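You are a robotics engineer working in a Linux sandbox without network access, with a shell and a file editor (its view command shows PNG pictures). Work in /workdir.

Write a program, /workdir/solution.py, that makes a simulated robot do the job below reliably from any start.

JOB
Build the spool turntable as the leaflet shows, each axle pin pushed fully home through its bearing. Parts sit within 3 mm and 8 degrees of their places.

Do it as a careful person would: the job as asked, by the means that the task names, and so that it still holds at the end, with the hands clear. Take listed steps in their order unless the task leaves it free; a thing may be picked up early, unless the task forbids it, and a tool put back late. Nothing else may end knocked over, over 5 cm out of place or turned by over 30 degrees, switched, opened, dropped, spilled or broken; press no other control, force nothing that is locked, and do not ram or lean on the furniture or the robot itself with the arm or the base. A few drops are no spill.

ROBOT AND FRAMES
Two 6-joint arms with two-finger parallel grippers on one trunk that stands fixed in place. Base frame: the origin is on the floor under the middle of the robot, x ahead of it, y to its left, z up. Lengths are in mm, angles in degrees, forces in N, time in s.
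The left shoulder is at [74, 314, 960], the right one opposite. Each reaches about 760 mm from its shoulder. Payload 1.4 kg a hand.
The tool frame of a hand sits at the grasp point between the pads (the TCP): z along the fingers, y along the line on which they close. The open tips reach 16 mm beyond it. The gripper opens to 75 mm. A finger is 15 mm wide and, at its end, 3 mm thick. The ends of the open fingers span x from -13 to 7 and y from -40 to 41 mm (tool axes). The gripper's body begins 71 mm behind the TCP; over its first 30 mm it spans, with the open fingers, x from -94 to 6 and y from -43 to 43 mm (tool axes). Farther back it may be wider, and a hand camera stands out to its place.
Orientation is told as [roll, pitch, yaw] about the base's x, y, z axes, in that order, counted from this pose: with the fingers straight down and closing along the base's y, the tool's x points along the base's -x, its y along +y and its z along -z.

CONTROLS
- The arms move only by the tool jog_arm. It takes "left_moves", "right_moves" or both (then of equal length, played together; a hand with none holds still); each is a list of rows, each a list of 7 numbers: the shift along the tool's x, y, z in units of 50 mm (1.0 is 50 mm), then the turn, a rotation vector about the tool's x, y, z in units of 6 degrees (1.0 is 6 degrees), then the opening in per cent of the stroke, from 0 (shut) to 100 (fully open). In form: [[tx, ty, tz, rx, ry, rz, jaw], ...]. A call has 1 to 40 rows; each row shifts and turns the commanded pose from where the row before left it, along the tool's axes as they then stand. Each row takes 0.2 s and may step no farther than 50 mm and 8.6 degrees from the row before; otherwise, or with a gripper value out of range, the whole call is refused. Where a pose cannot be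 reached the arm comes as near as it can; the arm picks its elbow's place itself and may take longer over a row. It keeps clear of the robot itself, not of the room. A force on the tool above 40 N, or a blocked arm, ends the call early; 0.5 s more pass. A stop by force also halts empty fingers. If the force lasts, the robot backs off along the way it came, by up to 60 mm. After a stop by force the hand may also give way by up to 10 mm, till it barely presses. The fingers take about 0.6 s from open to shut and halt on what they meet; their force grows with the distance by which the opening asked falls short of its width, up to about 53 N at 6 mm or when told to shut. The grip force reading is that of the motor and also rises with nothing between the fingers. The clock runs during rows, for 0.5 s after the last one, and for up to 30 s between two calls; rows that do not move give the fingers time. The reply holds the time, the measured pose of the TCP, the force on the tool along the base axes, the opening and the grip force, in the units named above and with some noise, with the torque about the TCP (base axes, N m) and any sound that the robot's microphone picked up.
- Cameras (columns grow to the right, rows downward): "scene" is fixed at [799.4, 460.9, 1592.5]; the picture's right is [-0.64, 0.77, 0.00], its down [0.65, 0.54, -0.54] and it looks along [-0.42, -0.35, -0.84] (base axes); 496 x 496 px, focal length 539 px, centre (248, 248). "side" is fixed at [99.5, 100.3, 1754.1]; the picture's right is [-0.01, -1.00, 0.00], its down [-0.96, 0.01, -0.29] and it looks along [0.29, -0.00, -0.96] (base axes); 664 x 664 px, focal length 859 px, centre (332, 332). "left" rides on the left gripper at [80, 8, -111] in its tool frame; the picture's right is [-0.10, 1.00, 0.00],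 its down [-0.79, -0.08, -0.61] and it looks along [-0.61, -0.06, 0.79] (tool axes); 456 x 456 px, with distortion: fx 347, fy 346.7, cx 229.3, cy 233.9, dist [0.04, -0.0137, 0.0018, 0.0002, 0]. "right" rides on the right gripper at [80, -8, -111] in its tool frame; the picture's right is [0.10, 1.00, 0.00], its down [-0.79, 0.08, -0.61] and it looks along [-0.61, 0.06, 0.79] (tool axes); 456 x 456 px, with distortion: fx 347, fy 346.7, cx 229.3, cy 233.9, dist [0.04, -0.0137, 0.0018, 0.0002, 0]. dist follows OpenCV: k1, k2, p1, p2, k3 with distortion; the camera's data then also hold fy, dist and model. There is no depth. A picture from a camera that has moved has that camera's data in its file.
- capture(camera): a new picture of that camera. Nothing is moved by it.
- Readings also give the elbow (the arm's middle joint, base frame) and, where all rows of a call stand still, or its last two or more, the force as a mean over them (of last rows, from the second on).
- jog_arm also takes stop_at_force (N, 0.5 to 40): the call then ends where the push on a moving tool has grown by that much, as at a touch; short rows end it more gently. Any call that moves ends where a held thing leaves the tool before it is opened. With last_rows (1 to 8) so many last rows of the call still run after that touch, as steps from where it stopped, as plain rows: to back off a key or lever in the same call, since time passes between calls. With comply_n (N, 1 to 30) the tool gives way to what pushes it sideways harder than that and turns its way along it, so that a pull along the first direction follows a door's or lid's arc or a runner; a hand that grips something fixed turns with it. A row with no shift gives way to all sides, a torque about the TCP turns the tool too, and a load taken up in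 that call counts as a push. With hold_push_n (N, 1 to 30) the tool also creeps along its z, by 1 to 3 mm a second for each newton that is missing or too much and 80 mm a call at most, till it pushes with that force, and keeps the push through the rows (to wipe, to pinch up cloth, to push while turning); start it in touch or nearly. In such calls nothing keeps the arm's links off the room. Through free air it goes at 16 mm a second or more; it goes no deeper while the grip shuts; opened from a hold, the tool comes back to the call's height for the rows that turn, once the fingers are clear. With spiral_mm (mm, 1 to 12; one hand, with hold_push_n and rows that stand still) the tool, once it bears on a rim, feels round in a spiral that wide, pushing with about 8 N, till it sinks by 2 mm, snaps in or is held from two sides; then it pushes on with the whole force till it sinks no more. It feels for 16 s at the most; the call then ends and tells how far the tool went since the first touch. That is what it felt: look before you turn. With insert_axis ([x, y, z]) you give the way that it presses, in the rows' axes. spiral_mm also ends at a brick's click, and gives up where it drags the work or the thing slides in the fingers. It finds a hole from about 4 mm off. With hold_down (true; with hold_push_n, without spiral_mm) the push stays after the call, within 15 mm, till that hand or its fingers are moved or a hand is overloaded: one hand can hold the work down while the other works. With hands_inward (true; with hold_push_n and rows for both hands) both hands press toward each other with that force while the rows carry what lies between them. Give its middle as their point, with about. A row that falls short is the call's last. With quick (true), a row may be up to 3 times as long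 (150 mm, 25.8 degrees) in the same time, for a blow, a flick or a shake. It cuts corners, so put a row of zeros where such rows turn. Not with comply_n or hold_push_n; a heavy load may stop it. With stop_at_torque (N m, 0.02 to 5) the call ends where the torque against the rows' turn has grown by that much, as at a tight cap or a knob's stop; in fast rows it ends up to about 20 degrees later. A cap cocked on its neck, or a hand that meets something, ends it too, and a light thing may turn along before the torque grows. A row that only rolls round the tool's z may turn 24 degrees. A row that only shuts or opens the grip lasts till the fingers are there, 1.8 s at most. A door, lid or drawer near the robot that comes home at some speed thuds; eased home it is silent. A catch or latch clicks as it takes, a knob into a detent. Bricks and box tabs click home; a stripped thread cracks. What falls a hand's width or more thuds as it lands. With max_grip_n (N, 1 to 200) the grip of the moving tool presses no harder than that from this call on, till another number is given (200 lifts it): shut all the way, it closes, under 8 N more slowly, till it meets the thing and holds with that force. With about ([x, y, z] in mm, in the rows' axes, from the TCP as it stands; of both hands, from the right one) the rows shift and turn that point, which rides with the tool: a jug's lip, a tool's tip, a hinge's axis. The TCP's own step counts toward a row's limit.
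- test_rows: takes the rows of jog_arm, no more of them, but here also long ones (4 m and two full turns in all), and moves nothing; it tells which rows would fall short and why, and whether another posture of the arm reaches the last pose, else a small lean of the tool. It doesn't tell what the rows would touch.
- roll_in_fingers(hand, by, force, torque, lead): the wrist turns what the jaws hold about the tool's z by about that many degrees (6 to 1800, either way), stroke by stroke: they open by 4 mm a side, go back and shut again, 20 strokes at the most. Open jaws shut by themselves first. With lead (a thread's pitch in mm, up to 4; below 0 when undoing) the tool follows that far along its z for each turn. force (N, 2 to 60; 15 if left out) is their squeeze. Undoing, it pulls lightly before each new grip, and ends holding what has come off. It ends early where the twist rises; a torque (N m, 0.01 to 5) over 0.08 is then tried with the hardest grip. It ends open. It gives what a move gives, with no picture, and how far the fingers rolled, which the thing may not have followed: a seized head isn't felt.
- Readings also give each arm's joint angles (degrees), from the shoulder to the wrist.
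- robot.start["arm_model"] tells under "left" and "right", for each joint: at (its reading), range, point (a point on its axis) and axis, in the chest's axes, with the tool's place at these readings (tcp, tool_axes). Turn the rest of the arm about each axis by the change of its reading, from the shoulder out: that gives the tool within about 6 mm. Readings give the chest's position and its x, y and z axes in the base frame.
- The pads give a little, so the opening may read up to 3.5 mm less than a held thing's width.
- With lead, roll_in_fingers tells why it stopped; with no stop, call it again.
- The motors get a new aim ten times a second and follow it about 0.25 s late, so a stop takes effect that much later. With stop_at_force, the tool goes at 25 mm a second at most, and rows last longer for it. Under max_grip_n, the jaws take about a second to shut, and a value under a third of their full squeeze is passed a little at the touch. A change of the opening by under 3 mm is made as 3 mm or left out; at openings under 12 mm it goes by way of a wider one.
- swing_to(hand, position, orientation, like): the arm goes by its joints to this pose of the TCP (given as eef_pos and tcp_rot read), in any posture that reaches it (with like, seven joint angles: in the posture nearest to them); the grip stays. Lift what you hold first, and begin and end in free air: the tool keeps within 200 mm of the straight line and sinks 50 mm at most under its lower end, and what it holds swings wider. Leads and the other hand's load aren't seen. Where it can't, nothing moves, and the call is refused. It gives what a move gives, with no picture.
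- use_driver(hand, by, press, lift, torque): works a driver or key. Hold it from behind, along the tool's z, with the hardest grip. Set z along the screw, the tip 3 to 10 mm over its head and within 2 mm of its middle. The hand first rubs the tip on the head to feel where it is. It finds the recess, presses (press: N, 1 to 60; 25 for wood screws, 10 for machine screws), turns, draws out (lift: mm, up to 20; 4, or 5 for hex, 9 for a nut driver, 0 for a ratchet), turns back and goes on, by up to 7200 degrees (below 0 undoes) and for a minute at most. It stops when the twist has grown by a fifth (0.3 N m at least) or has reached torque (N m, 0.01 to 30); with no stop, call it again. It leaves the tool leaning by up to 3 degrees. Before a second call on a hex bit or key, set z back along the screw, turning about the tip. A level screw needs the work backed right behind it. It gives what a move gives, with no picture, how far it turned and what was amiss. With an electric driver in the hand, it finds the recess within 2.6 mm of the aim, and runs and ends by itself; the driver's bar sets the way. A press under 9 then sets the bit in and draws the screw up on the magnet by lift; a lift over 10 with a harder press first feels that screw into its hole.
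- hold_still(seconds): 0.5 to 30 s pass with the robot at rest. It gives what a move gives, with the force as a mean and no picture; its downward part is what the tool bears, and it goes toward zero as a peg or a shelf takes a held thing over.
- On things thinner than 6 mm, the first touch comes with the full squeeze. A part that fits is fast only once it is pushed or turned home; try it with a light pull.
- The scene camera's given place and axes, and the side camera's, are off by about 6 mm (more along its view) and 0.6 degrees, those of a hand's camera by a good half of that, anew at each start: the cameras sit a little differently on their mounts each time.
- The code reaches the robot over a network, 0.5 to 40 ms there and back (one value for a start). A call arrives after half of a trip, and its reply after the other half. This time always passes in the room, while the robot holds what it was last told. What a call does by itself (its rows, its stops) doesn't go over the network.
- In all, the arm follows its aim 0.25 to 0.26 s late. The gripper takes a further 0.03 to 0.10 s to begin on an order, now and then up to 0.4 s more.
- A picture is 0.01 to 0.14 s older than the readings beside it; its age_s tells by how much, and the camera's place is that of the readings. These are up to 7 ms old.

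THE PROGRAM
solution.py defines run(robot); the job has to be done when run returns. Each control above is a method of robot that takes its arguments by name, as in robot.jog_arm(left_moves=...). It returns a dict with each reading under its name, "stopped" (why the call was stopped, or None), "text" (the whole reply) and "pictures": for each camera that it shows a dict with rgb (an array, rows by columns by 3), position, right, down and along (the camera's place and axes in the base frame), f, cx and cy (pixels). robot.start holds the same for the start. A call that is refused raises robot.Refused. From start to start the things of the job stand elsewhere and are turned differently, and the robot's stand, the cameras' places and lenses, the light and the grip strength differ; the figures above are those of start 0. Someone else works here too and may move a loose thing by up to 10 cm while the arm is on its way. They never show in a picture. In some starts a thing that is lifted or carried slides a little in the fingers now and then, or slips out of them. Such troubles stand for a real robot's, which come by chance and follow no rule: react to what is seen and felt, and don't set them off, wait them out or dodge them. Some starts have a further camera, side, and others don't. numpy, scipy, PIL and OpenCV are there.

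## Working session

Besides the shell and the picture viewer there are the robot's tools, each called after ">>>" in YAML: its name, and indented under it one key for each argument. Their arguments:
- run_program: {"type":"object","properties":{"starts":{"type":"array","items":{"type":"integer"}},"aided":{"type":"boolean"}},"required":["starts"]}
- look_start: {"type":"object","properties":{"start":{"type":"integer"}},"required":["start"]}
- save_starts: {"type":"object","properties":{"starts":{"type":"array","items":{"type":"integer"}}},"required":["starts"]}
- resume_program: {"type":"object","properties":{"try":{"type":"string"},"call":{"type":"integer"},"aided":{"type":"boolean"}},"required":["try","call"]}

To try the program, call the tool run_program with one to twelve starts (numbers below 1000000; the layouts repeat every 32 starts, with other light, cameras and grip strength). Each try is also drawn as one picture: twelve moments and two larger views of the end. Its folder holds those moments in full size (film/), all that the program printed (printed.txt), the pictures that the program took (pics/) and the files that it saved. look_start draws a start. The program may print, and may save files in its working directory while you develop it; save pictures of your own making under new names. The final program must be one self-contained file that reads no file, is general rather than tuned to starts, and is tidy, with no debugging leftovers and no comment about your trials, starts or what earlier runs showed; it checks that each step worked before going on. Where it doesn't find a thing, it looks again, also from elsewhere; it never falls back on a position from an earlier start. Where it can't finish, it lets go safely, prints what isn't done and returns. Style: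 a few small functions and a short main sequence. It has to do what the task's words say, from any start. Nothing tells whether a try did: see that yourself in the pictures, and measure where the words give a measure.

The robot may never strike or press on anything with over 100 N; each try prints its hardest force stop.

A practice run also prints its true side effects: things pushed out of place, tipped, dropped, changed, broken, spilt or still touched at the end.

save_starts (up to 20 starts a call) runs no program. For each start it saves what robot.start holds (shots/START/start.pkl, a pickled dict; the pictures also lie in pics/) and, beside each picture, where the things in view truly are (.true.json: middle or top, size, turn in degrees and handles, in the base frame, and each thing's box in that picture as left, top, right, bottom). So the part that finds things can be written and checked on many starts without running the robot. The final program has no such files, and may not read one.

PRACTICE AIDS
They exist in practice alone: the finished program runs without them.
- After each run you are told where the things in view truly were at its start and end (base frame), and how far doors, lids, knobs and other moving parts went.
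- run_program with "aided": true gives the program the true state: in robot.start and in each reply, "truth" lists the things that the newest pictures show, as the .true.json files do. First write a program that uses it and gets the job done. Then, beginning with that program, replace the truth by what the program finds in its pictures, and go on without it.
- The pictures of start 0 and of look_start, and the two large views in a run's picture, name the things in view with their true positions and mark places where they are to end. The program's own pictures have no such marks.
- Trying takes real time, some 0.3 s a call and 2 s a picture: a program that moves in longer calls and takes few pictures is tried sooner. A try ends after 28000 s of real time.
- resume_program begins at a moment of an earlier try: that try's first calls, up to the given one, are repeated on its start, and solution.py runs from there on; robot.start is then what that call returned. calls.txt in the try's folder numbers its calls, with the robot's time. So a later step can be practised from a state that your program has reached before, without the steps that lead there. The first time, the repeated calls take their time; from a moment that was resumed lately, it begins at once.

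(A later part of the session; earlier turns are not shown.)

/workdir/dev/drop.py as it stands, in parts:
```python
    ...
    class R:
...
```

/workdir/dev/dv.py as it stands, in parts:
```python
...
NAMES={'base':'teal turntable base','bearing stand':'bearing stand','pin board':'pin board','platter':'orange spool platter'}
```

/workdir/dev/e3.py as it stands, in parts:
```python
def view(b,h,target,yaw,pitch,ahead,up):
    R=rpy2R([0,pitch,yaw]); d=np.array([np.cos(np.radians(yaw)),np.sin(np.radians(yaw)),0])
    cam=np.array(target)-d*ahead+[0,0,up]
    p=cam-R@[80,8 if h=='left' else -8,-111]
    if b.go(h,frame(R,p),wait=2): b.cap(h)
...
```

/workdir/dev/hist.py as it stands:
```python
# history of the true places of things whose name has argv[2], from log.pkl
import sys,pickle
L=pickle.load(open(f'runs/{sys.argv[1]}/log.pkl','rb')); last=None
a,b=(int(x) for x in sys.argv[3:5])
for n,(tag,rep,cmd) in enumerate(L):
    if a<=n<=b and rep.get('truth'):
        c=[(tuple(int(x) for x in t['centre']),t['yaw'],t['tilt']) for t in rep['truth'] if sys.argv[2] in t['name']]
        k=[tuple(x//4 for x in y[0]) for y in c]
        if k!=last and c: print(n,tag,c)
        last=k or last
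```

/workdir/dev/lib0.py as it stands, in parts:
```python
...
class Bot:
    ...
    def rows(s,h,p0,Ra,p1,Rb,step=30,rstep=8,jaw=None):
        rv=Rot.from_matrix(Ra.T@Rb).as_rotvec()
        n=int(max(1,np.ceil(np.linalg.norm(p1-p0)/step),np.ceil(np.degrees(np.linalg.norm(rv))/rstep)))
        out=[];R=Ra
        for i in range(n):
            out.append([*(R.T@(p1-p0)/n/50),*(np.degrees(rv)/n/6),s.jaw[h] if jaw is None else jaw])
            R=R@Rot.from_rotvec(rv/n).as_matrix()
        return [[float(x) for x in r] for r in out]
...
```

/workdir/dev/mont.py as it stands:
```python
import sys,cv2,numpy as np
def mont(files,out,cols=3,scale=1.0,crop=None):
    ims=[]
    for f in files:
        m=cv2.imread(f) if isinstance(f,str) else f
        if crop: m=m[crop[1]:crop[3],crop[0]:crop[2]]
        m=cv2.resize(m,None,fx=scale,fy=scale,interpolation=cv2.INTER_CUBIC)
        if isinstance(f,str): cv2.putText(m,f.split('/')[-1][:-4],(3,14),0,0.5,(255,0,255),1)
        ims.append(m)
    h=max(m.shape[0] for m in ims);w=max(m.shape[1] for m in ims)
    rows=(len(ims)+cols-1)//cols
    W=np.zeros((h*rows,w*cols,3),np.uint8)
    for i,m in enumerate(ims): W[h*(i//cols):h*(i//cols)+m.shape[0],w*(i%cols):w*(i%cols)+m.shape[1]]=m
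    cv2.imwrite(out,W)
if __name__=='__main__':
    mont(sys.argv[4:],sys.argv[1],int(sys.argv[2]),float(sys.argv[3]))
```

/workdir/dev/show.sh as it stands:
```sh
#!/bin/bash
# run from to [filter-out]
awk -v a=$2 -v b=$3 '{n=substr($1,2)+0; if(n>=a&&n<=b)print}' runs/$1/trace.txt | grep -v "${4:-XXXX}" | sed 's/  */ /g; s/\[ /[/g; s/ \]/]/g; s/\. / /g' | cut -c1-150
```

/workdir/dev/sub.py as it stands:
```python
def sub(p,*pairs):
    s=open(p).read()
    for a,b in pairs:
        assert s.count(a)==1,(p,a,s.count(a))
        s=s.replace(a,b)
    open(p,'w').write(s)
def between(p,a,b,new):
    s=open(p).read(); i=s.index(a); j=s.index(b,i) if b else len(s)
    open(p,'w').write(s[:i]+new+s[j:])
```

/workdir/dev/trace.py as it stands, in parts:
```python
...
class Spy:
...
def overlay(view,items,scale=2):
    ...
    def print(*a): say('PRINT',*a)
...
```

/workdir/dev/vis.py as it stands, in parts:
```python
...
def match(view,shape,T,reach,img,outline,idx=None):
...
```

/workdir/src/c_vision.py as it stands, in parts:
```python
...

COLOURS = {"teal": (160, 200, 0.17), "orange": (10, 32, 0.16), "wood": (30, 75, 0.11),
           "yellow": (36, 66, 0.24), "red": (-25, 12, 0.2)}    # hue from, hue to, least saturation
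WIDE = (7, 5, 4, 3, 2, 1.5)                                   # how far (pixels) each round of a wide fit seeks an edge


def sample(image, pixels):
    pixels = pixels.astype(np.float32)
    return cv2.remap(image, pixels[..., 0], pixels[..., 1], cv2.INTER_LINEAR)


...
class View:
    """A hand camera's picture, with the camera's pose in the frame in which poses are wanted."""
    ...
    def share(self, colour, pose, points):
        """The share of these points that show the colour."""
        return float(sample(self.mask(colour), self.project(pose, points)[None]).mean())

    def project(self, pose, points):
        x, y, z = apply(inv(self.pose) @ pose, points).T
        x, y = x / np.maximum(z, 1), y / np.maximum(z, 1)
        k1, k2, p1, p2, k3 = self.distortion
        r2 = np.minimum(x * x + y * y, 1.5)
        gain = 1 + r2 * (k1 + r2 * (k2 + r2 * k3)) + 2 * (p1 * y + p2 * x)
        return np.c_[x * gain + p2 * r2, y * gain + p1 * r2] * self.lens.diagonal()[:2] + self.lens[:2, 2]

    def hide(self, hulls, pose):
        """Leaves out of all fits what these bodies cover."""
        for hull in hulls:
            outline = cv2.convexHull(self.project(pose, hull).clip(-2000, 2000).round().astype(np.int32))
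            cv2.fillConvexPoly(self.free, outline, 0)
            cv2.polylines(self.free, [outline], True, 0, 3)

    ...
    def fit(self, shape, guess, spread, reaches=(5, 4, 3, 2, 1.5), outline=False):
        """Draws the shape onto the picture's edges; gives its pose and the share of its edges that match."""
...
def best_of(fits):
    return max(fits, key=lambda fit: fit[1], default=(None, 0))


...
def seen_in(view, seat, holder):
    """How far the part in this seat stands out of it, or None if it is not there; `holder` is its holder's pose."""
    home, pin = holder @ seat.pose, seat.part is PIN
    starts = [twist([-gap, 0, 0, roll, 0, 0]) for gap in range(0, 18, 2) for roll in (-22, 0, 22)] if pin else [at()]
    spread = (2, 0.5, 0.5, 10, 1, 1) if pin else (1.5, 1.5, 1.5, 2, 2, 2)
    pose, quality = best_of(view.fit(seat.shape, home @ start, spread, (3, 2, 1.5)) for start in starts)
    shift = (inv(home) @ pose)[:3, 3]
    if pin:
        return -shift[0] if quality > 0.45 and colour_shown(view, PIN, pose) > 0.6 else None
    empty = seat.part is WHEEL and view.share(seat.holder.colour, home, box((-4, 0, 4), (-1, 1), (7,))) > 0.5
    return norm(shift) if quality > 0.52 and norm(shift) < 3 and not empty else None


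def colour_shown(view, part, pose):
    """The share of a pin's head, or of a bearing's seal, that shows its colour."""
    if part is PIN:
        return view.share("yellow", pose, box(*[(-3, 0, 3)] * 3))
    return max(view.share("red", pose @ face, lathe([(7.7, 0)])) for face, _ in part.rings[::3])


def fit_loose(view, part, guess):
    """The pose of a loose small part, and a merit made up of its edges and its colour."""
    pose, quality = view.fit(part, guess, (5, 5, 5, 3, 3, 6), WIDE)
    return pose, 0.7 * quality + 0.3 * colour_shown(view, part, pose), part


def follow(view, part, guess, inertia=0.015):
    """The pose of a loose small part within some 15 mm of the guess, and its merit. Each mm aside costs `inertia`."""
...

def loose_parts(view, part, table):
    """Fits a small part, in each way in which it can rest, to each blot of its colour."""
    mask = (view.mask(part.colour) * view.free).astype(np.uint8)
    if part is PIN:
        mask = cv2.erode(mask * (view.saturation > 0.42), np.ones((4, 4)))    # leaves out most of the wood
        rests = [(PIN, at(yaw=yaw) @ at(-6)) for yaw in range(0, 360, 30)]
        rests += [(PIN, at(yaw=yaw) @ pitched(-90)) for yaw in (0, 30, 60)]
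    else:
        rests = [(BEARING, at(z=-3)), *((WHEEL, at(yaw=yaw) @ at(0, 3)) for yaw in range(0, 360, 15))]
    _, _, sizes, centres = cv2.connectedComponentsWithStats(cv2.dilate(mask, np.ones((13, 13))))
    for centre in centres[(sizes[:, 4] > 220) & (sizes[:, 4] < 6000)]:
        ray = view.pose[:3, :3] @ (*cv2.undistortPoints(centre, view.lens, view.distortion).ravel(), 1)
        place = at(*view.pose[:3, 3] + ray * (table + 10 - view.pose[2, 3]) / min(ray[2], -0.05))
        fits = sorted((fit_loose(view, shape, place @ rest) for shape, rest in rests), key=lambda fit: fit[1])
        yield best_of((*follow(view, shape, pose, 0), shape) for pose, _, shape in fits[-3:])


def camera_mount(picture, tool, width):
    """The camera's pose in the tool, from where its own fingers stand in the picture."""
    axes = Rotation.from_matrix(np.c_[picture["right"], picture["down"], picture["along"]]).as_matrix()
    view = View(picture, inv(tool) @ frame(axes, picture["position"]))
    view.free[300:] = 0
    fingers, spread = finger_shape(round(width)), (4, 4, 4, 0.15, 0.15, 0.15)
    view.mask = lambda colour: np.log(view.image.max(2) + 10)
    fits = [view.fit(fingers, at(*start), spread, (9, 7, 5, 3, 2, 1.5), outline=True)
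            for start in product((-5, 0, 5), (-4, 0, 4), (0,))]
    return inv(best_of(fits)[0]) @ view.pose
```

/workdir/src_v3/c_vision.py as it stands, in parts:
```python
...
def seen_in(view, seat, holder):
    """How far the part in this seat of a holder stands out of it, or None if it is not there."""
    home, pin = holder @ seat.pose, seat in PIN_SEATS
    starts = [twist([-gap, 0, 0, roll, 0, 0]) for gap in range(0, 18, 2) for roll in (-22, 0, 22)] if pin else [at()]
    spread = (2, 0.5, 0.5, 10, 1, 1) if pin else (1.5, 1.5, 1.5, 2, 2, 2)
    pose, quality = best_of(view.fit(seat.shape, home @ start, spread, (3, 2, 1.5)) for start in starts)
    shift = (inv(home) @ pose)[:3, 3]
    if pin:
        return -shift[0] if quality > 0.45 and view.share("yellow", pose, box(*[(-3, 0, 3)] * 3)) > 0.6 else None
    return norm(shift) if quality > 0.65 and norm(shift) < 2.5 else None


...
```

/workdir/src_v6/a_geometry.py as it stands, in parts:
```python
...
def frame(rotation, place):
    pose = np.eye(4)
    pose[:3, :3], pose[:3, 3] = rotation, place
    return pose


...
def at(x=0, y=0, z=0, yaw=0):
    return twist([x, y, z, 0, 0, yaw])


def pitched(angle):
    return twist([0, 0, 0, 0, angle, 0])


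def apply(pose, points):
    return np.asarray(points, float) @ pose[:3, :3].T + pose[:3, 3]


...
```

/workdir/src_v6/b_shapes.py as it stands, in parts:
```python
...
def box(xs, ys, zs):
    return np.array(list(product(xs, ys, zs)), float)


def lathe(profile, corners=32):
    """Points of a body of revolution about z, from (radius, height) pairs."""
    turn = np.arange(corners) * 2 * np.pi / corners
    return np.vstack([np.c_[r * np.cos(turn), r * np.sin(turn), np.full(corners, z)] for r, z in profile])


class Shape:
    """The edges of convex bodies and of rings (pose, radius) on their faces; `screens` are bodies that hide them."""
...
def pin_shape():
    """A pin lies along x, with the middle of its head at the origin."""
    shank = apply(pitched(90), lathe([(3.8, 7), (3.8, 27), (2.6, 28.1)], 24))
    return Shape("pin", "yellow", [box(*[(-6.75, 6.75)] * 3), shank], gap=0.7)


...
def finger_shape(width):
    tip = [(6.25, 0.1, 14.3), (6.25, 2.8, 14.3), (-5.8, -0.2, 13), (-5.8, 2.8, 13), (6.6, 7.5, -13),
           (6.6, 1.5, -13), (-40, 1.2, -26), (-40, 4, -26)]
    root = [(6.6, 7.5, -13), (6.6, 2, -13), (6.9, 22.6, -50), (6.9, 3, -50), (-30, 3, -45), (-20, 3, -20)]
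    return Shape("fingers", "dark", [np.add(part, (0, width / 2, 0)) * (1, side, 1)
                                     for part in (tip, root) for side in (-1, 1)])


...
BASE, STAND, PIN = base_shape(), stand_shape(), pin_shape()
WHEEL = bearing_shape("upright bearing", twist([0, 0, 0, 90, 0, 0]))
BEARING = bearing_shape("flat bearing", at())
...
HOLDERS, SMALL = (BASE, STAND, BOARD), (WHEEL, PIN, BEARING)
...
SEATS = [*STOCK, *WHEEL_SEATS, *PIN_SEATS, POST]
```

```bash
cd /workdir; dev/show.sh 030_start3629 360 630 "track\|nudge\| \[\]\|seen_in\|= \|truth\|grip left 75" | cut -c1-140; python3 dev/hist.py 030_start3629 skate 345 640 | sed 's/((3[0-9][0-9], -\?[0-9]*, 74[67]), [-0-9.]*, [89][0-9]), //g; s/((44[0-9], -\?[0-9]*, 74[67]), [-0-9.]*, [89][0-9]), //g'
```

```text
[362] strays [540 72 730.] 0 [('upri', 0.62, 513.0, 85.0, 750.0, -116.0)]
[366] strays [513 85 750.] -50 [('upri', 0.69, 513.0, 85.0, 744.0, 170.0)]
[366] stray_grip lean 44 head -100 w 22 False room 3.3
[367] grip left 32 -> 32.1 0.0
[369] follow upright bearing m0.31 [511.7 85.6 743 -2.9 -0.2 169.] moved [1.3 -0.7 -1.1 -0.5 0 -1.]
[371] follow upright bearing m0.22 [511.4 82.6 742.5 -2.7 -0.2 167.5] moved [-0.3 3 -0.3 0.2 0 -1.5]
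[371] TROUBLE in steer : the upright bearing is not where it was
[371] PRINT Trying again: the upright bearing is not where it was.
[383] strays [512 91 730.] 0 [('upri', 0.71, 513.0, 86.0, 750.0, -119.0)]
[385] strays [513 86 750.] 0 [('upri', 0.65, 514.0, 84.0, 748.0, -116.0)]
[385] stray_grip lean 44 head -26 w 22 False room 2.9
[386] grip left 32 -> 31.6 0.0
[388] follow upright bearing m0.58 [515 84.3 750.6 -0.8 -0 -115.8] moved [-0.3 1 2.4 -1.2 -0 -0.]
[390] follow upright bearing m0.61 [521.7 80.4 749.8 0.7 -0.1 -117.2] moved [0.6 7.7 -0.7 1.5 -0.1 -1.4]
[398] follow upright bearing m0.50 [523.6 77 750.6 0.6 -0.1 -117.] moved [2.2 3.2 0.7 -0.1 -0 0.2]
[405] follow upright bearing m0.44 [523.8 76 750.2 1.6 -0.1 -119.1] moved [0.8 0.6 -0.4 0.9 0 -2.1]
[412] follow upright bearing m0.44 [523.1 75.7 750.2 2.1 -0 -120.2] moved [0.6 -0.4 0.1 0.5 -0 -1.2]
[419] follow upright bearing m0.47 [524.8 75.7 749.5 2 0.1 -122.4] moved [-0.9 1.4 -0.7 -0.1 0 -2.1]
[426] follow upright bearing m0.46 [522.1 77.1 750.2 2.6 0.1 -122.6] moved [0.3 -3 0.7 0.6 -0 -0.3]
[434] follow upright bearing m0.48 [522.4 76.1 749.7 3.4 0.1 -123.9] moved [0.7 0.7 -0.5 0.8 -0.1 -1.3]
[441] follow upright bearing m0.46 [523.3 75.3 749.2 4.5 0.2 -124.9] moved [0.1 1.1 -0.6 1.1 0 -1.]
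[448] follow upright bearing m0.46 [523.4 75.1 749.5 5.1 0.2 -125.7] moved [0.1 0.2 0.3 0.6 -0.1 -0.8]
[448] steered [-0.6 2.9 2.3 -2.1 1.1 1.2] lean 47 j3 113
[449] grip left 0 -> 0.0 43.5
[450] grip left 38 -> 38.0 0.1
[450] TROUBLE in recover : the left hand missed its grip
[450] PRINT Trying again: the left hand missed its grip.
[462] strays [508 87 730.] 0 [('upri', 0.8, 512.0, 85.0, 750.0, -121.0)]
[464] strays [512 85 750.] 0 [('upri', 0.71, 512.0, 84.0, 750.0, -119.0)]
[464] stray_grip lean 44 head -29 w 22 False room 5.9
[465] grip left 32 -> 31.6 0.1
[467] follow upright bearing m0.80 [513 82.6 751.8 -0.9 -0.2 -126.8] moved [1.2 1.8 2 0.7 -0 -7.5]
[469] follow upright bearing m0.42 [514.5 80.8 752.3 -1 -0.1 -126.4] moved [0.5 2.3 0.6 -0.1 0.1 0.5]
[471] follow upright bearing m0.41 [515.4 78.7 752.6 -1.1 -0.1 -127.2] moved [1.1 1.9 0.3 -0 0 -0.8]
[478] follow upright bearing m0.40 [519 76.3 750.9 -1 -0.1 -127.7] moved [-0.3 4.4 -1.7 0 -0 -0.5]
[486] follow upright bearing m0.45 [519.8 72.2 749.6 -1.1 -0.1 -126.8] moved [2.8 3.2 -1.2 -0.1 -0 0.9]
[486] TROUBLE in steer : the left hand did not get into line with the upright bearing
[486] PRINT Trying again: the left hand did not get into line with the upright bearing.
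[498] strays [512 81 730.] 0 [('upri', 0.79, 511.0, 84.0, 750.0, -121.0)]
[500] strays [511 84 750.] 0 [('upri', 0.71, 511.0, 84.0, 750.0, -120.0)]
[500] stray_grip lean 44 head -30 w 22 False room 6.7
[501] grip left 32 -> 31.6 0.1
[503] follow upright bearing m0.77 [512.3 82.6 751.9 -1.4 -0.3 -127.8] moved [1.1 1.9 1.5 0.4 -0 -7.7]
[505] follow upright bearing m0.44 [513.6 81.3 752.7 -1.1 -0.3 -127.9] moved [0.2 1.8 0.9 0.3 0 -0.1]
[507] follow upright bearing m0.40 [517.8 76 751.1 -0.5 -0.1 -128.3] moved [1.7 6.6 -1.6 0.6 0.1 -0.4]
[515] follow upright bearing m0.39 [519.8 74.1 749.9 -0.5 -0.2 -130.6] moved [0.2 2.8 -1.1 0.1 -0.1 -2.3]
[515] TROUBLE in steer : the left hand did not get into line with the upright bearing
[515] PRINT Trying again: the left hand did not get into line with the upright bearing.
[527] strays [512 82 730.] 0 [('upri', 0.85, 510.0, 85.0, 751.0, -122.0)]
[529] strays [510 85 751.] 0 [('upri', 0.71, 511.0, 84.0, 750.0, -131.0)]
[529] stray_grip lean 44 head -41 w 22 False room 4.2
[530] grip left 32 -> 31.9 0.0
[532] follow upright bearing m0.72 [512.5 82.3 750.3 -1.5 -0.3 -140.1] moved [0.3 1.8 0.8 0.5 -0 -9.5]
[534] follow upright bearing m0.35 [512.1 83.1 749.4 -1.7 -0.4 -141.9] moved [-0.2 -0.9 -0.9 -0.3 -0 -1.8]
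[542] follow upright bearing m0.34 [512.6 80.4 748.4 -1.9 -0.4 -143.2] moved [1.3 2.5 -0.9 -0.2 0 -1.2]
[549] follow upright bearing m0.35 [512.4 80.2 748.1 -1.8 -0.5 -143.7] moved [0.2 0.1 -0.3 0.1 -0.1 -0.6]
[556] follow upright bearing m0.31 [513.5 79.4 747.2 -2 -0.5 -143.8] moved [-0.4 1.3 -0.9 -0.2 -0 -0.]
[563] follow upright bearing m0.35 [513.4 79.9 744.9 -2.2 -0.6 -143.4] moved [-0.2 -0.3 -2.4 -0.2 -0.1 0.4]
[571] follow upright bearing m0.34 [514.5 76.8 743.6 -3 -0.5 -142.8] moved [1 3.2 -1.1 -0.8 -0 0.5]
[571] TROUBLE in steer : the left hand did not get into line with the upright bearing
[571] PRINT Trying again: the left hand did not get into line with the upright bearing.
[583] strays [502 89 730.] 0 [('upri', 0.8, 508.0, 86.0, 750.0, -120.0)]
[585] strays [508 86 749.] 0 [('upri', 0.75, 507.0, 86.0, 751.0, -121.0)]
[585] stray_grip lean 44 head -31 w 22 False room 6.8
[586] grip left 32 -> 31.9 0.2
[588] follow upright bearing m0.77 [508.8 83.7 752 -1.6 -0.4 -128.2] moved [0.9 2.4 1.4 0.6 -0 -7.6]
[590] follow upright bearing m0.42 [509.8 82.6 752.6 -1.6 -0.3 -129.] moved [0.2 1.5 0.6 -0 0 -0.8]
[592] follow upright bearing m0.38 [513.6 78.7 751.6 -0.7 -0.3 -129.3] moved [0.6 5.5 -0.9 0.9 -0 -0.3]
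[600] follow upright bearing m0.42 [515.4 74.4 750.4 -0.3 -0.4 -129.7] moved [2.3 4.1 -1.1 0.4 -0.1 -0.4]
[600] TROUBLE in steer : the left hand did not get into line with the upright bearing
[600] PRINT Trying again: the left hand did not get into line with the upright bearing.
[612] strays [508 84 730.] 0 [('upri', 0.82, 507.0, 86.0, 750.0, -122.0)]
[614] strays [507 86 750.] 0 [('upri', 0.72, 507.0, 86.0, 749.0, -119.0)]
[614] stray_grip lean 44 head -29 w 22 False room 6.5
[615] grip left 32 -> 31.6 0.2
[617] follow upright bearing m0.54 [507.6 84.2 747.1 -1.2 -0.1 -119.5] moved [1.9 1.4 -2.2 0.2 0 -0.5]
[619] follow upright bearing m0.37 [507 84.2 748.9 -1.5 0 -120.] moved [0.3 -0.6 1.7 -0.3 0.1 -0.5]
[621] follow upright bearing m0.37 [509.1 83.8 748.1 -1.8 -0 -120.1] moved [-0.6 2.1 -0.7 -0.3 -0 -0.1]
[621] steered [0.2 -1.3 0.5 0.5 0 0.3] lean 44 j3 117
[622] grip left 0 -> 20.5 57.3
[626] letgo upright bearing [-0.8, -0.9, 0.4]
[627] grip left 30 -> 29.5 0.0
[628] laid [484.2 239.6 802.4 -81.9 -0.1 151.8] tool [478 228 812.1 -0.1 36 -118.3]
[628] TROUBLE in recover : the flat bearing lay the wrong way round
[628] PRINT Trying again: the flat bearing lay the wrong way round.
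345 cap [((540, 81, 751), -104.0, 0)]
348 jog_arm [((541, 81, 752), -104.0, 0)]
349 jog_arm [((513, 94, 739), -137.0, 147)]
540 jog_arm [((511, 93, 737), -140.0, 157)]
623 jog_arm [((508, 93, 799), -139.0, 158)]
624 jog_arm [((487, 246, 798), 137.0, 122)]
625 jog_arm [((491, 245, 755), 137.0, 121)]
626 jog_arm [((486, 247, 741), 137.0, 121)]
627 jog_arm [((493, 256, 733), 125.0, 180)]
```

```bash
cd /workdir; dev/show.sh 030_start3623 186 365 "track\|nudge\| \[\]\|seen_in\|= \|truth\|grip left 75" | cut -c1-140; python3 dev/hist.py 030_start3623 axle 180 370;  python3 dev/hist.py 030_start3623 "pin board" 180 370
```

```text
[186] INJECTED DROP of pin at [348 284 807.]
[186] TROUBLE in fetch : injected drop
[186] PRINT Trying again: injected drop.
[187] grip left 0 -> 0.0 39.7
[192] strays [348 284 730.] 0 [('pin', 0.75, 453.0, 366.0, 742.0, 14.0), ('pin', 0.63, 468.0, 268.0, 733.0, 107.0), ('pin', 0.61, 407.0, 278
[196] strays [453 366 742.] -50 [('pin', 0.69, 393.0, 273.0, 740.0, 61.0)]
[200] strays [468 268 733.] 0 [('pin', 0.64, 394.0, 256.0, 739.0, 116.0)]
[206] strays [385 310 730.] 0 [('pin', 0.6, 398.0, 276.0, 728.0, 6.0), ('pin', 0.59, 469.0, 308.0, 732.0, 108.0)]
[210] strays [398 276 728.] -50 [('pin', 0.7, 398.0, 271.0, 741.0, 73.0)]
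[210] stray_grip lean 33 head 73 w 14 True room 2.7
[211] grip left 24 -> 23.5 0.2
[213] follow pin m0.47 [389.2 273.3 736 1 -4.7 72.9] moved [-0.9 8.6 -5.1 -0.5 -1.3 0.1]
[215] follow pin m0.39 [388.9 269.4 736.8 0.3 -6 73.1] moved [-3.7 -0.9 1.2 -0.6 -1.4 0.2]
[223] follow pin m0.42 [390 270.3 736.7 1.3 -6.9 69.7] moved [1.2 -0.7 -0.3 0.6 -0.9 -3.3]
[230] follow pin m0.39 [388.6 269.9 737.4 0.5 -8.6 74.6] moved [-0.7 1.1 0.8 -0.2 -1.6 4.8]
[237] follow pin m0.40 [386.5 269.4 737.4 1.2 -8.9 71.6] moved [-1 1.9 0.2 0.3 -0.3 -2.9]
[245] follow pin m0.50 [384.3 272.2 737.5 3.4 -9.5 65.9] moved [1.9 3 -0.3 1.2 -0.8 -5.6]
[253] follow pin m0.45 [382.8 271.4 737.8 2.9 -11.4 66.4] moved [-1.3 1 0.4 -0.4 -1.9 0.5]
[261] follow pin m0.61 [372 272.7 731.5 3.9 -10.2 66.5] moved [-4.3 10.2 -6.1 1.1 1.2 0.]
[261] TROUBLE in steer : the left hand did not get into line with the pin
[261] PRINT Trying again: the left hand did not get into line with the pin.
[268] strays [369 263 730.] 0 [('pin', 0.64, 460.0, 352.0, 741.0, -84.0), ('pin', 0.6, 469.0, 264.0, 741.0, -85.0), ('pin', 0.6, 394.0, 277.
[272] strays [460 352 741.] -50 [('pin', 0.79, 362.0, 243.0, 741.0, -146.0)]
[276] strays [469 264 741.] 0 [('pin', 0.63, 485.0, 315.0, 738.0, 2.0)]
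[278] strays [469 264 741.] -50 [('pin', 0.71, 704.0, 249.0, 740.0, 2.0), ('pin', 0.66, 392.0, 275.0, 738.0, 50.0)]
[282] strays [385 310 730.] 0 [('pin', 0.69, 384.0, 255.0, 736.0, -122.0), ('pin', 0.59, 390.0, 282.0, 726.0, -59.0)]
[284] strays [384 255 735.] 0 [('pin', 0.63, 350.0, 244.0, 737.0, -137.0)]
[286] strays [384 255 735.] -50 [('pin', 0.64, 510.0, 228.0, 742.0, -124.0), ('pin', 0.64, 360.0, 241.0, 740.0, -68.0)]
[288] strays [384 255 735.] 50 [('pin', 0.7, 354.0, 237.0, 745.0, -99.0), ('pin', 0.64, 391.0, 269.0, 725.0, 31.0), ('pin', 0.63, 472.0, 261
[290] strays [390 282 726.] 0 [('pin', 0.66, 464.0, 367.0, 744.0, -85.0)]
[292] strays [390 282 726.] -50 [('pin', 0.73, 363.0, 241.0, 744.0, -74.0), ('pin', 0.64, 395.0, 271.0, 740.0, 74.0)]
[294] strays [390 282 726.] 50 [('pin', 0.66, 388.0, 269.0, 726.0, 29.0), ('pin', 0.64, 470.0, 261.0, 735.0, 98.0)]
[296] strays [385 150 730.] 0 [('pin', 0.66, 402.0, 280.0, 740.0, 12.0), ('pin', 0.63, 391.0, 259.0, 741.0, 114.0)]
[300] strays [402 280 740.] -50 [('pin', 0.7, 364.0, 242.0, 744.0, -74.0), ('pin', 0.62, 393.0, 276.0, 742.0, 173.0)]
[300] stray_grip lean 44 head 60 w 15 False room 4.0
[301] grip left 25 -> 25.3 0.0
[303] follow pin m0.39 [390.3 280.3 739.2 -117.3 -83.7 177.7] moved [-2.1 4.6 -2.8 -0.1 -0.4 -0.2]
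[305] follow pin m0.41 [388.3 278.2 739.1 -107.3 -81.4 167.] moved [0.2 0.8 2.8 -0.5 0.4 2.6]
[307] follow pin m0.39 [391.7 283.6 737.9 -116.5 -83.4 176.7] moved [-1.6 -0.1 -6.3 0.4 -0.4 -2.3]
[310] follow pin m0.46 [394.5 288.6 734.7 -108.2 -82.4 169.1] moved [-3.4 0.4 -5.5 0.8 0.5 1.3]
[310] TROUBLE in steer : the left hand did not get into line with the pin
[310] PRINT Trying again: the left hand did not get into line with the pin.
[316] strays [391 279 730.] 0 [('pin', 0.85, 400.0, 287.0, 732.0, 18.0), ('pin', 0.68, 384.0, 254.0, 734.0, -156.0), ('pin', 0.58, 472.0, 30
[318] strays [400 287 732.] 0 [('pin', 0.86, 399.0, 288.0, 733.0, 18.0), ('pin', 0.67, 383.0, 255.0, 735.0, -156.0), ('pin', 0.62, 347.0, 24
[318] stray_grip lean 30 head 18 w 14 True room 2.0
[319] grip left 24 -> 23.3 0.0
[321] follow pin m0.85 [397 290.2 733.9 0.1 1.2 18.5] moved [-1.2 2.4 0.9 1.3 1 0.2]
[323] follow pin m0.78 [401.7 290.4 730.5 0.9 0.9 18.9] moved [4.6 -1.3 -3.3 0.8 -0.3 0.4]
[326] follow pin m0.82 [395.5 289.4 734 -0.2 2 18.4] moved [-6.2 1.1 3.4 -1.1 1.1 -0.6]
[329] follow pin m0.83 [394.9 290.1 734.6 -0.8 2.2 18.1] moved [-0.4 0.9 0.5 -0.6 0.2 -0.2]
[329] steered [0.6 -0.4 -0.9 0.6 -0.4 0.2] lean 28 j3 138
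[330] grip left 0 -> 13.0 53.3
[333] held pin q0.60/0.60 [-1.6 0 -14.3 0 31 0.] w 13.0
[335] held pin q0.63/0.63 [-1.5 -0 -14 -0 31.2 -0.] w 13.0
[337] held pin q0.58/0.58 [-1.6 0 -14.1 0 30.5 0.] w 13.0
[341] held pin q0.62/0.62 [-1.6 -0 -14.1 -0 30.7 0.] w 13.0
[343] held pin q0.57/0.57 [-1.6 -0 -14.1 -0 30.5 0.] w 13.0
[343] miss [0.2 -0 -0.4 0.1 -0.5 0.1]
[343] steered [0.2 -0 -0.4 0.1 -0.5 0.1] lean 31 j3 130
[345] held pin q0.39/0.39 [-1.3 -0 -13.8 -0 28.9 -0.] w 13.0
[345] miss [-11.6 -0.2 1.5 -0.2 -2.1 -0.7]
[347] held pin q0.37/0.37 [-1.5 0 -14 -0 29.6 -0.] w 13.0
[347] miss [-3.3 -0.4 1.8 0 0.4 0.6]
[349] held pin q0.42/0.42 [-1.5 0 -14 -0 29.1 -0.] w 13.0
[349] miss [-3.5 -0.3 1.8 -0.1 -0.6 0.3]
[349] miss [-3.5 -0.3 1.8 -0.1 -0.6 0.3]
[349] letgo pin [0.6, -0.9, 0.2]
[350] grip left 26 -> 26.0 0.1
[353] grip left 34 -> 34.0 0.1
180 jog_arm [((359, 293, 745), -60.0, 90), ((382, 253, 745), -60.0, 90), ((438, -19, 747), -2.0, 93)]
185 jog_arm [((400, 284, 742), 120.0, 56), ((382, 253, 745), -60.0, 90), ((438, -19, 747), -2.0, 93)]
225 jog_arm [((403, 284, 742), 119.0, 57), ((384, 254, 745), -61.0, 90), ((438, -19, 747), -2.0, 93)]
226 jog_arm [((404, 284, 742), 119.0, 57), ((384, 254, 745), -61.0, 90), ((438, -19, 747), -2.0, 93)]
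251 jog_arm [((403, 285, 742), 121.0, 56), ((384, 253, 745), -61.0, 90), ((438, -19, 747), -2.0, 93)]
254 jog_arm [((401, 285, 742), 120.0, 56), ((378, 253, 745), -53.0, 90), ((438, -19, 747), -2.0, 93)]
262 jog_arm [((396, 285, 742), 114.0, 56), ((372, 252, 745), -48.0, 90), ((438, -19, 747), -2.0, 93)]
308 jog_arm [((408, 288, 739), 121.0, 69), ((372, 252, 745), -48.0, 90), ((438, -19, 747), -2.0, 93)]
309 jog_arm [((408, 294, 737), 112.0, 90), ((372, 252, 745), -48.0, 90), ((438, -19, 747), -2.0, 93)]
327 jog_arm [((408, 294, 737), 112.0, 90), ((369, 251, 745), -47.0, 90), ((438, -19, 747), -2.0, 93)]
331 jog_arm [((409, 294, 796), 111.0, 90), ((369, 251, 745), -47.0, 90), ((438, -19, 747), -2.0, 93)]
332 jog_arm [((374, 84, 804), 57.0, 92), ((369, 251, 745), -47.0, 90), ((438, -19, 747), -2.0, 93)]
334 jog_arm [((373, 81, 753), 57.0, 91), ((369, 251, 745), -47.0, 90), ((438, -19, 747), -2.0, 93)]
336 jog_arm [((380, 73, 747), 56.0, 92), ((369, 251, 745), -47.0, 90), ((438, -19, 747), -2.0, 93)]
338 jog_arm [((379, 76, 744), 57.0, 92), ((369, 251, 745), -47.0, 90), ((438, -19, 747), -2.0, 93)]
339 jog_arm [((379, 74, 745), 57.0, 92), ((369, 251, 745), -47.0, 90), ((438, -20, 747), -2.0, 93)]
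340 jog_arm [((380, 76, 745), 57.0, 92), ((369, 251, 745), -47.0, 90), ((438, -20, 747), -2.0, 93)]
342 jog_arm [((379, 75, 745), 57.0, 92), ((369, 251, 745), -47.0, 90), ((438, -20, 747), -2.0, 93)]
344 jog_arm [((390, 67, 746), 57.0, 92), ((369, 251, 745), -47.0, 90), ((439, -20, 747), -2.0, 93)]
346 jog_arm [((402, 60, 747), 58.0, 90), ((369, 251, 745), -47.0, 90), ((444, -24, 747), -3.0, 92)]
348 jog_arm [((407, 56, 747), 57.0, 90), ((369, 251, 745), -47.0, 90), ((448, -27, 747), -3.0, 92)]
180 jog_arm [((381, 253, 736), -60.0, 0)]
218 jog_arm [((382, 253, 735), -60.0, 0)]
227 jog_arm [((384, 253, 735), -61.0, 0)]
234 jog_arm [((384, 253, 736), -61.0, 0)]
235 jog_arm [((385, 253, 735), -61.0, 0)]
236 jog_arm [((385, 253, 736), -61.0, 0)]
238 jog_arm [((385, 253, 735), -61.0, 0)]
240 jog_arm [((385, 253, 736), -61.0, 0)]
241 jog_arm [((385, 253, 735), -61.0, 0)]
243 jog_arm [((385, 253, 736), -61.0, 0)]
244 jog_arm [((385, 253, 735), -61.0, 0)]
246 jog_arm [((384, 253, 736), -61.0, 0)]
248 jog_arm [((384, 253, 735), -61.0, 0)]
251 jog_arm [((384, 253, 736), -61.0, 0)]
252 jog_arm [((383, 253, 735), -61.0, 0)]
254 jog_arm [((381, 253, 736), -61.0, 0)]
262 jog_arm [((377, 252, 736), -60.0, 0)]
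327 jog_arm [((374, 250, 736), -59.0, 0)]
```

```bash
cd /workdir; cat > dev/t13.py <<'EOF'
# collects the hunt views of logged runs with the true place of the stray part in the view's map
exec(open('dev/dv.py').read())
import re
SH={S.name:S for S in HOLDERS}; out=[]
def truepose(t):
    return at(*t['centre'][:2],730,t['yaw']-(150 if 'base' in t['name'] else 0))
for run in sorted(glob.glob('runs/024_*')+glob.glob('runs/026_*')+glob.glob('runs/030_*')):
    F={f[0]:f for f in pickle.load(open(run+'/fits.pkl','rb'))}; L=pickle.load(open(run+'/log.pkl','rb'))
    part=None; calls={}; drop=0
    for l in open(run+'/trace.txt'):
        m=re.match(r"\[(\d+)\] = recover \['left', '(.*)'\]",l)
        if m: part=m[2]
        if 'INJECTED' in l or 'left the tool' in l: drop+=1
        m=re.match(r"\[(\d+)\]   strays",l)
        if m: calls[int(m[1])]=(part,drop)
    known={}; last={}; cnt={}
    for n in sorted(F):
        _,vp,tool,w,items=F[n]; TR=L[n][1].get('truth') or []
        for t in TR: last[t['name']]=t
        fresh=[]
        for nm,T,q in items:
            if nm in SH and q>.55: known[nm]=T; fresh.append(nm)
        if n not in calls or not fresh or len(known)<3: continue
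        part,drop=calls[n]
        small=[t for t in TR if 'skate' in t['name'] or 'axle' in t['name']]
        # shift from truth to map, by the freshly tracked holders
        d=np.mean([known[nm][:3,3]-(*last[NAMES[nm]]['centre'][:2],730) for nm in fresh],0)
        filled=[]; used=set()
        for seat in SEATS:
            H=known[seat.holder.name]; dd=H[:3,3]-(*last[NAMES[seat.holder.name]]['centre'][:2],730)
            c=apply(H@seat.pose,(10.5,0,0) if seat.part is PIN else (0,0,0))-dd
            k=[i for i,t in enumerate(small) if norm(np.array(t['centre'])-c)<7 and ('axle' in t['name'])==(seat.part is PIN)]
            filled.append(bool(k)); used|=set(k)
        stray=[(np.array(t['centre'])+d,t['tilt']) for i,t in enumerate(small) if i not in used and ('axle' in t['name'])==(part=='pin') and t['centre'][2]>720]
        key=(part,drop); cnt[key]=cnt.get(key,0)+1
        if cnt[key]>14: continue
        out.append(dict(run=run[5:],n=n,pic=L[n][1]['pictures']['left'],vp=vp,tool=tool,w=w,known=dict(known),filled=filled,part=part,stray=stray,drop=drop))
pickle.dump(out,open('/tmp/hunt.pkl','wb'))
for part in ('pin','upright bearing','flat bearing'):
    r=[x for x in out if x['part']==part]; print(part,len(r),'with stray',sum(len(x['stray'])>0 for x in r),'several',sum(len(x['stray'])>1 for x in r))
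EOF
python3 dev/t13.py
```

```text
Traceback (most recent call last):
  File "/workdir/dev/t13.py", line 8, in <module>
    F={f[0]:f for f in pickle.load(open(run+'/fits.pkl','rb'))}; L=pickle.load(open(run+'/log.pkl','rb'))
                                                                               ~~~~^^^^^^^^^^^^^^^^^^^^^
FileNotFoundError: [Errno 2] No such file or directory: 'runs/024_start3300/log.pkl'
```

```bash
cd /workdir; sed -i "s|^    F={f\[0\]|    if not glob.glob(run+'/log.pkl'): continue\n    F={f[0]|" dev/t13.py; python3 dev/t13.py
cat > dev/t14.py <<'EOF'
# runs the stray detector on the collected hunt views
exec(open('dev/dv.py').read())
from multiprocessing import Pool
cv2.setNumThreads(1)
D=pickle.load(open('/tmp/hunt.pkl','rb')); PT={'pin':PIN,'upright bearing':WHEEL,'flat bearing':BEARING}
def mk(x):
    v=View(x['pic'],x['vp']); v.free[365:]=0; v.hide(finger_shape(round(x['w'])).hulls,x['tool']); K=x['known']
    v.hide(STAND.hulls[1:],K[STAND.name])
    for seat,f in zip(SEATS,x['filled']): v.hide(seat.part.hulls if f else [],K[seat.holder.name]@seat.pose)
    return v,np.median([T[2,3] for T in K.values()])
def one(i):
    x=D[i]; v,table=mk(x); part=PT[x['part']]; res=[]; t0=time.time()
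    for pose,m,shape in loose_parts(v,part,table):
        c=apply(pose,(10.5,0,0) if shape is PIN else (0,0,0))
        d,tilt=min([(norm(c-s),t) for s,t in x['stray']]+[(999,0)])
        res.append((m,d,shape.name,pose,tilt))
    vis=[]
    for s,t in x['stray']:
        px=v.project(np.eye(4),[s])
        if 20<px[0,0]<436 and 20<px[0,1]<345 and sample(v.free,px[None])[0,0]>.5 and norm(s-x['vp'][:3,3])<400: vis.append(t)
    return res,vis,time.time()-t0
if __name__=='__main__':
    idx=[i for i,x in enumerate(D) if len(sys.argv)<3 or sys.argv[2] in x['part']]
    with Pool(2) as p: R=dict(zip(idx,p.map(one,idx,4)))
    pickle.dump(R,open(sys.argv[1],'wb'))
    for kind in ('pin','bearing'):
        I=[i for i in R if kind in D[i]['part']]
        if not I: continue
        tr=[max([r[0] for r in R[i][0] if r[1]<14]+[0]) for i in I if R[i][1]]
        fa=[r[0] for i in I for r in R[i][0] if r[1]>25 and norm((r[3]-D[i]['vp'])[:3,3])<420]
        print(kind,'views',len(I),'stray in view',len(tr),'secs',round(np.mean([R[i][2] for i in I]),1))
        for th in (.5,.58,.62,.7,.8): print('  >',th,'found',sum(t>th for t in tr),'false',sum(f>th for f in fa))
EOF
time python3 dev/t14.py /tmp/R0.pkl
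```

```text
pin 70 with stray 42 several 0
upright bearing 65 with stray 65 several 0
flat bearing 24 with stray 24 several 0
pin views 70 stray in view 40 secs 3.6
  > 0.5 found 36 false 143
  > 0.58 found 34 false 69
  > 0.62 found 31 false 36
  > 0.7 found 28 false 17
  > 0.8 found 27 false 3
bearing views 89 stray in view 61 secs 1.6
  > 0.5 found 57 false 3
  > 0.58 found 56 false 2
  > 0.62 found 56 false 2
  > 0.7 found 41 false 0
  > 0.8 found 27 false 0
real	3m25.:00s
user	6m36.613s
sys	0m0.683s
```

```bash
cd /workdir; cat > dev/t15.py <<'EOF'
exec(open('dev/t14.py').read().split("if __name__")[0])
R=pickle.load(open(sys.argv[1],'rb')); rows=[]; ims=[[],[],[]]
for i,(res,vis,_) in R.items():
    x=D[i]
    if x['part']!='pin': continue
    v,table=mk(x)
    for m,d,nm,pose,tilt in res:
        if m<.55 and d>14 or norm((pose-x['vp'])[:3,3])>420: continue
        px=v.project(pose,np.vstack([box(*[(-4,0,4)]*3),box(range(10,26,2),(0,),(0,))]))[None]
        s,h=sample(v.saturation,px)[0],sample(v.hue,px)[0]; val=sample(v.image.max(2),px)[0]
        lab=0 if d<14 else 1 if d>25 else 2
        rows.append((lab,m,*np.percentile(s,[20,50]),np.median(h),np.median(val),np.mean(s>.42),np.mean(s>.5),tilt,x['run'],x['n']))
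        c=v.project(pose,[(8,0,0)])[0].clip(50,400)
        if lab!=1 and m<.8 or lab==1 and m>.64: ims[lab].append(overlay(v,[(PIN,pose)],2,(c[0]-50,c[1]-50,c[0]+50,c[1]+50),text=f"{x['run'][-4:]}:{x['n']} {m:.2f} {d:.0f}"))
for lab in (0,1):
    r=np.array([x[1:8] for x in rows if x[0]==lab]); print('true' if lab==0 else 'false',len(r)); print(np.percentile(r,[0,5,25,50,75,95,100],axis=0))
mont(ims[0][:14]+ims[1][:21],'/tmp/a.png',7)
EOF
python3 dev/t15.py /tmp/R0.pkl
```

```text
true 37
[[  0.46   0.01   0.3   39.25 142.36   0.14   0.14]
 [  0.54   0.31   0.46  41.17 151.6    0.59   0.47]
 [  0.7    0.41   0.65  44.76 174.58   0.77   0.6 ]
 [  0.92   0.45   0.74  46.63 190.5    1.     0.66]
 [  0.96   0.49   0.78  47.89 214.11   1.     0.77]
 [  0.98   0.62   0.91  49.11 237.92   1.     1.  ]
 [  0.98   0.64   0.93  51.25 254.66   1.     1.  ]]
false 100
[[  0.55   0.     0.     0.     0.     0.     0.  ]
 [  0.56   0.17   0.27  37.58  76.59   0.09   0.  ]
 [  0.58   0.25   0.3   38.81 123.41   0.26   0.11]
 [  0.6    0.27   0.38  39.84 159.82   0.43   0.29]
 [  0.66   0.3    0.48  42.15 218.58   0.64   0.49]
 [  0.78   0.81   0.85  46.46 249.09   1.     1.  ]
 [  0.89   0.86   0.94  50.25 253.74   1.     1.  ]]
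```

View /tmp/a.png

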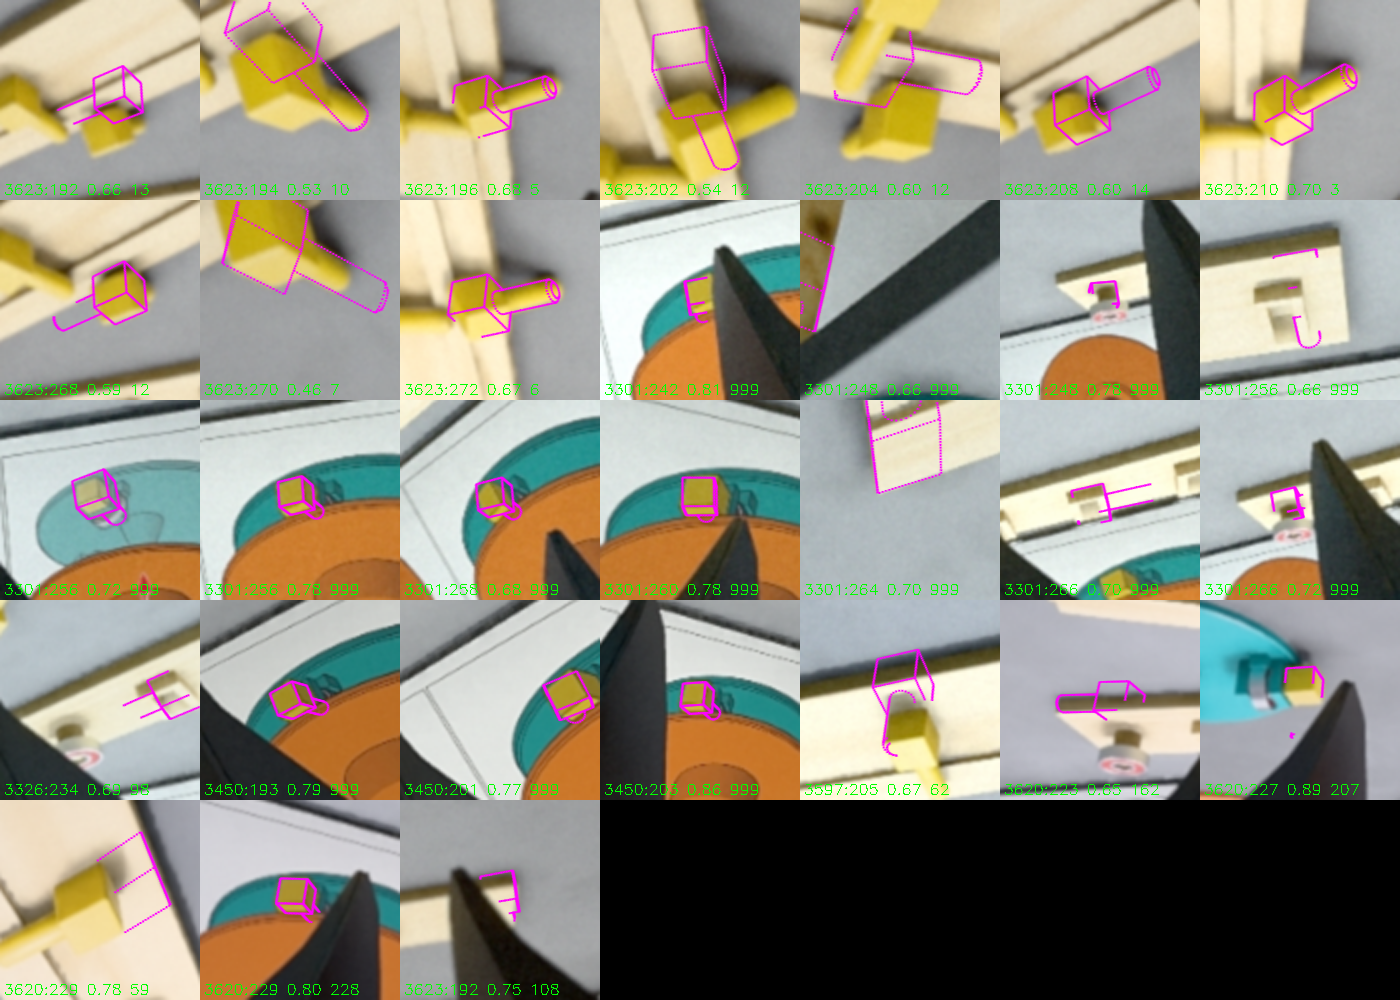

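```bash
cd /workdir; cp -r src src_v7pre; python3 - <<'EOF'
exec(open('dev/sub.py').read())
sub('src/b_shapes.py',('Shape("pin", "yellow",','Shape("pin", "deep yellow",'))
sub('src/c_vision.py',
('''COLOURS = {"teal": (160, 200, 0.17), "orange": (10, 32, 0.16), "wood": (30, 75, 0.11),
           "yellow": (36, 66, 0.24), "red": (-25, 12, 0.2)}    # hue from, hue to, least saturation
WIDE = (7, 5, 4, 3, 2, 1.5)                                   # how far (pixels) each round of a wide fit seeks an edge
''','''COLOURS = {"teal": (160, 200, 0.17), "orange": (10, 32, 0.16), "wood": (30, 75, 0.11), "red": (-25, 12, 0.2),
           "yellow": (36, 66, 0.24), "deep yellow": (36, 66, 0.42)}    # hue from, hue to, least saturation
WIDE = (7, 5, 4, 3, 2, 1.5)    # how far (pixels) each round of a wide fit seeks an edge
'''),
('''quality > 0.45 and colour_shown(view, PIN, pose) > 0.6 else None''','''quality > 0.45 and view.share("yellow", pose, box(*[(-3, 0, 3)] * 3)) > 0.6 else None'''),
('''    """The share of a pin's head, or of a bearing's seal, that shows its colour."""
    if part is PIN:
        return view.share("yellow", pose, box(*[(-3, 0, 3)] * 3))
    return max(view.share("red", pose @ face,''','''    """The share of a pin, or of a bearing's seal, that shows its colour."""
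    if part is PIN:
        return view.share(part.colour, pose, box(range(-4, 26, 2), (-2, 2), (-2, 2)))
    return max(view.share(part.colour, pose @ face,'''))
between('src/c_vision.py','def loose_parts','def camera_mount','''def loose_parts(view, part, table):
    """Fits a small part, in each way in which it can lie, stand or lean, to each blot of its colour."""
    mask = (view.mask(part.colour) * view.free).astype(np.uint8)
    if part is PIN:
        mask = cv2.erode(mask, np.ones((4, 4)))    # leaves out the shaded edges of the wood
        rests = [(PIN, at(yaw=yaw) @ pitched(tilt) @ at(-6)) for yaw in range(0, 360, 30) for tilt in (0, 28, -28)]
        rests += [(PIN, at(yaw=yaw) @ pitched(-90)) for yaw in (0, 30, 60)]
    else:
        rests = [(BEARING, at(z=-3)), *((WHEEL, at(yaw=yaw) @ at(0, 3)) for yaw in range(0, 360, 15))]
        rests += [(BEARING, at(yaw=yaw) @ pitched(tilt)) for yaw in range(0, 360, 45) for tilt in (28, 56)]
    _, _, sizes, centres = cv2.connectedComponentsWithStats(cv2.dilate(mask, np.ones((13, 13))))
    for centre in centres[(sizes[:, 4] > 220) & (sizes[:, 4] < 6000)]:
        ray = view.pose[:3, :3] @ (*cv2.undistortPoints(centre, view.lens, view.distortion).ravel(), 1)
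        place = at(*view.pose[:3, 3] + ray * (table + 10 - view.pose[2, 3]) / min(ray[2], -0.05))
        if norm((place - view.pose)[:3, 3]) < 420:
            fits = sorted((fit_loose(view, shape, place @ rest) for shape, rest in rests), key=lambda fit: fit[1])
            pose, merit, shape = best_of((*follow(view, shape, pose, 0), shape) for pose, _, shape in fits[-4:])
            if view.share("red", frame(view.pose[:3, :3], pose[:3, 3]), lathe([(16, 0)])) < 0.2:    # no large red thing
                yield pose, merit, shape


''')
EOF
awk 'length>120' src/*.py
cat >> dev/t14.py <<'EOF'
    for i in R:
        for m,d,nm,pose,tilt in R[i][0]:
            if d<14 and m>.58:
                ax=pose[:3,0] if nm=='pin' else pose[:3,1] if 'upr' in nm else pose[:3,2]
                e=np.degrees(np.arccos(abs(ax[2])))-(tilt if tilt<=90 else 180-tilt)
                if abs(e)>8 or (tilt%90>10 and tilt%90<80): print('   ',D[i]['run'],D[i]['n'],nm,f'm{m:.2f} d{d:.0f} true tilt {tilt} err {e:.0f}')
EOF
time python3 dev/t14.py /tmp/R1.pkl
```

```text
pin views 70 stray in view 40 secs 4.1
  > 0.5 found 39 false 104
  > 0.58 found 38 false 43
  > 0.62 found 38 false 35
  > 0.7 found 38 false 16
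  > 0.8 found 35 false 6
bearing views 89 stray in view 61 secs 1.1
  > 0.5 found 57 false 5
  > 0.58 found 57 false 2
  > 0.62 found 57 false 2
  > 0.7 found 46 false 1
  > 0.8 found 37 false 0
    026_start3322 91 flat bearing m0.74 d11 true tilt 0 err 27
    030_start3623 192 pin m0.87 d13 true tilt 56 err 2
    030_start3623 194 pin m0.82 d2 true tilt 56 err 3
    030_start3623 196 pin m0.87 d5 true tilt 56 err 2
    030_start3623 200 pin m0.82 d4 true tilt 56 err 5
    030_start3623 202 pin m0.93 d2 true tilt 56 err 1
    030_start3623 204 pin m0.81 d7 true tilt 56 err 4
    030_start3623 206 pin m0.84 d6 true tilt 56 err 2
    030_start3623 208 pin m0.85 d7 true tilt 56 err 3
    030_start3623 210 pin m0.90 d4 true tilt 56 err 2
    030_start3623 270 pin m0.78 d6 true tilt 56 err 5
    030_start3623 272 pin m0.88 d6 true tilt 56 err 3
    030_start3629 362 flat bearing m0.84 d2 true tilt 147 err -3
    030_start3629 364 flat bearing m0.82 d1 true tilt 147 err -4
    030_start3629 366 flat bearing m0.71 d3 true tilt 147 err -5
    030_start3629 383 flat bearing m0.84 d3 true tilt 147 err -4
    030_start3629 385 flat bearing m0.84 d3 true tilt 147 err 23
    030_start3629 462 flat bearing m0.88 d2 true tilt 155 err 1
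    030_start3629 464 flat bearing m0.88 d1 true tilt 155 err 2
    030_start3629 498 flat bearing m0.90 d2 true tilt 156 err 2
    030_start3629 500 flat bearing m0.89 d1 true tilt 156 err 2
    030_start3629 527 flat bearing m0.89 d1 true tilt 157 err 2
    030_start3629 529 flat bearing m0.88 d1 true tilt 157 err 4
    030_start3629 583 flat bearing m0.86 d1 true tilt 157 err 2
    030_start3629 585 flat bearing m0.90 d1 true tilt 157 err 3
    030_start3629 612 flat bearing m0.90 d2 true tilt 157 err 3
real	3m17.925s
user	6m28.101s
sys	0m0.603s
```

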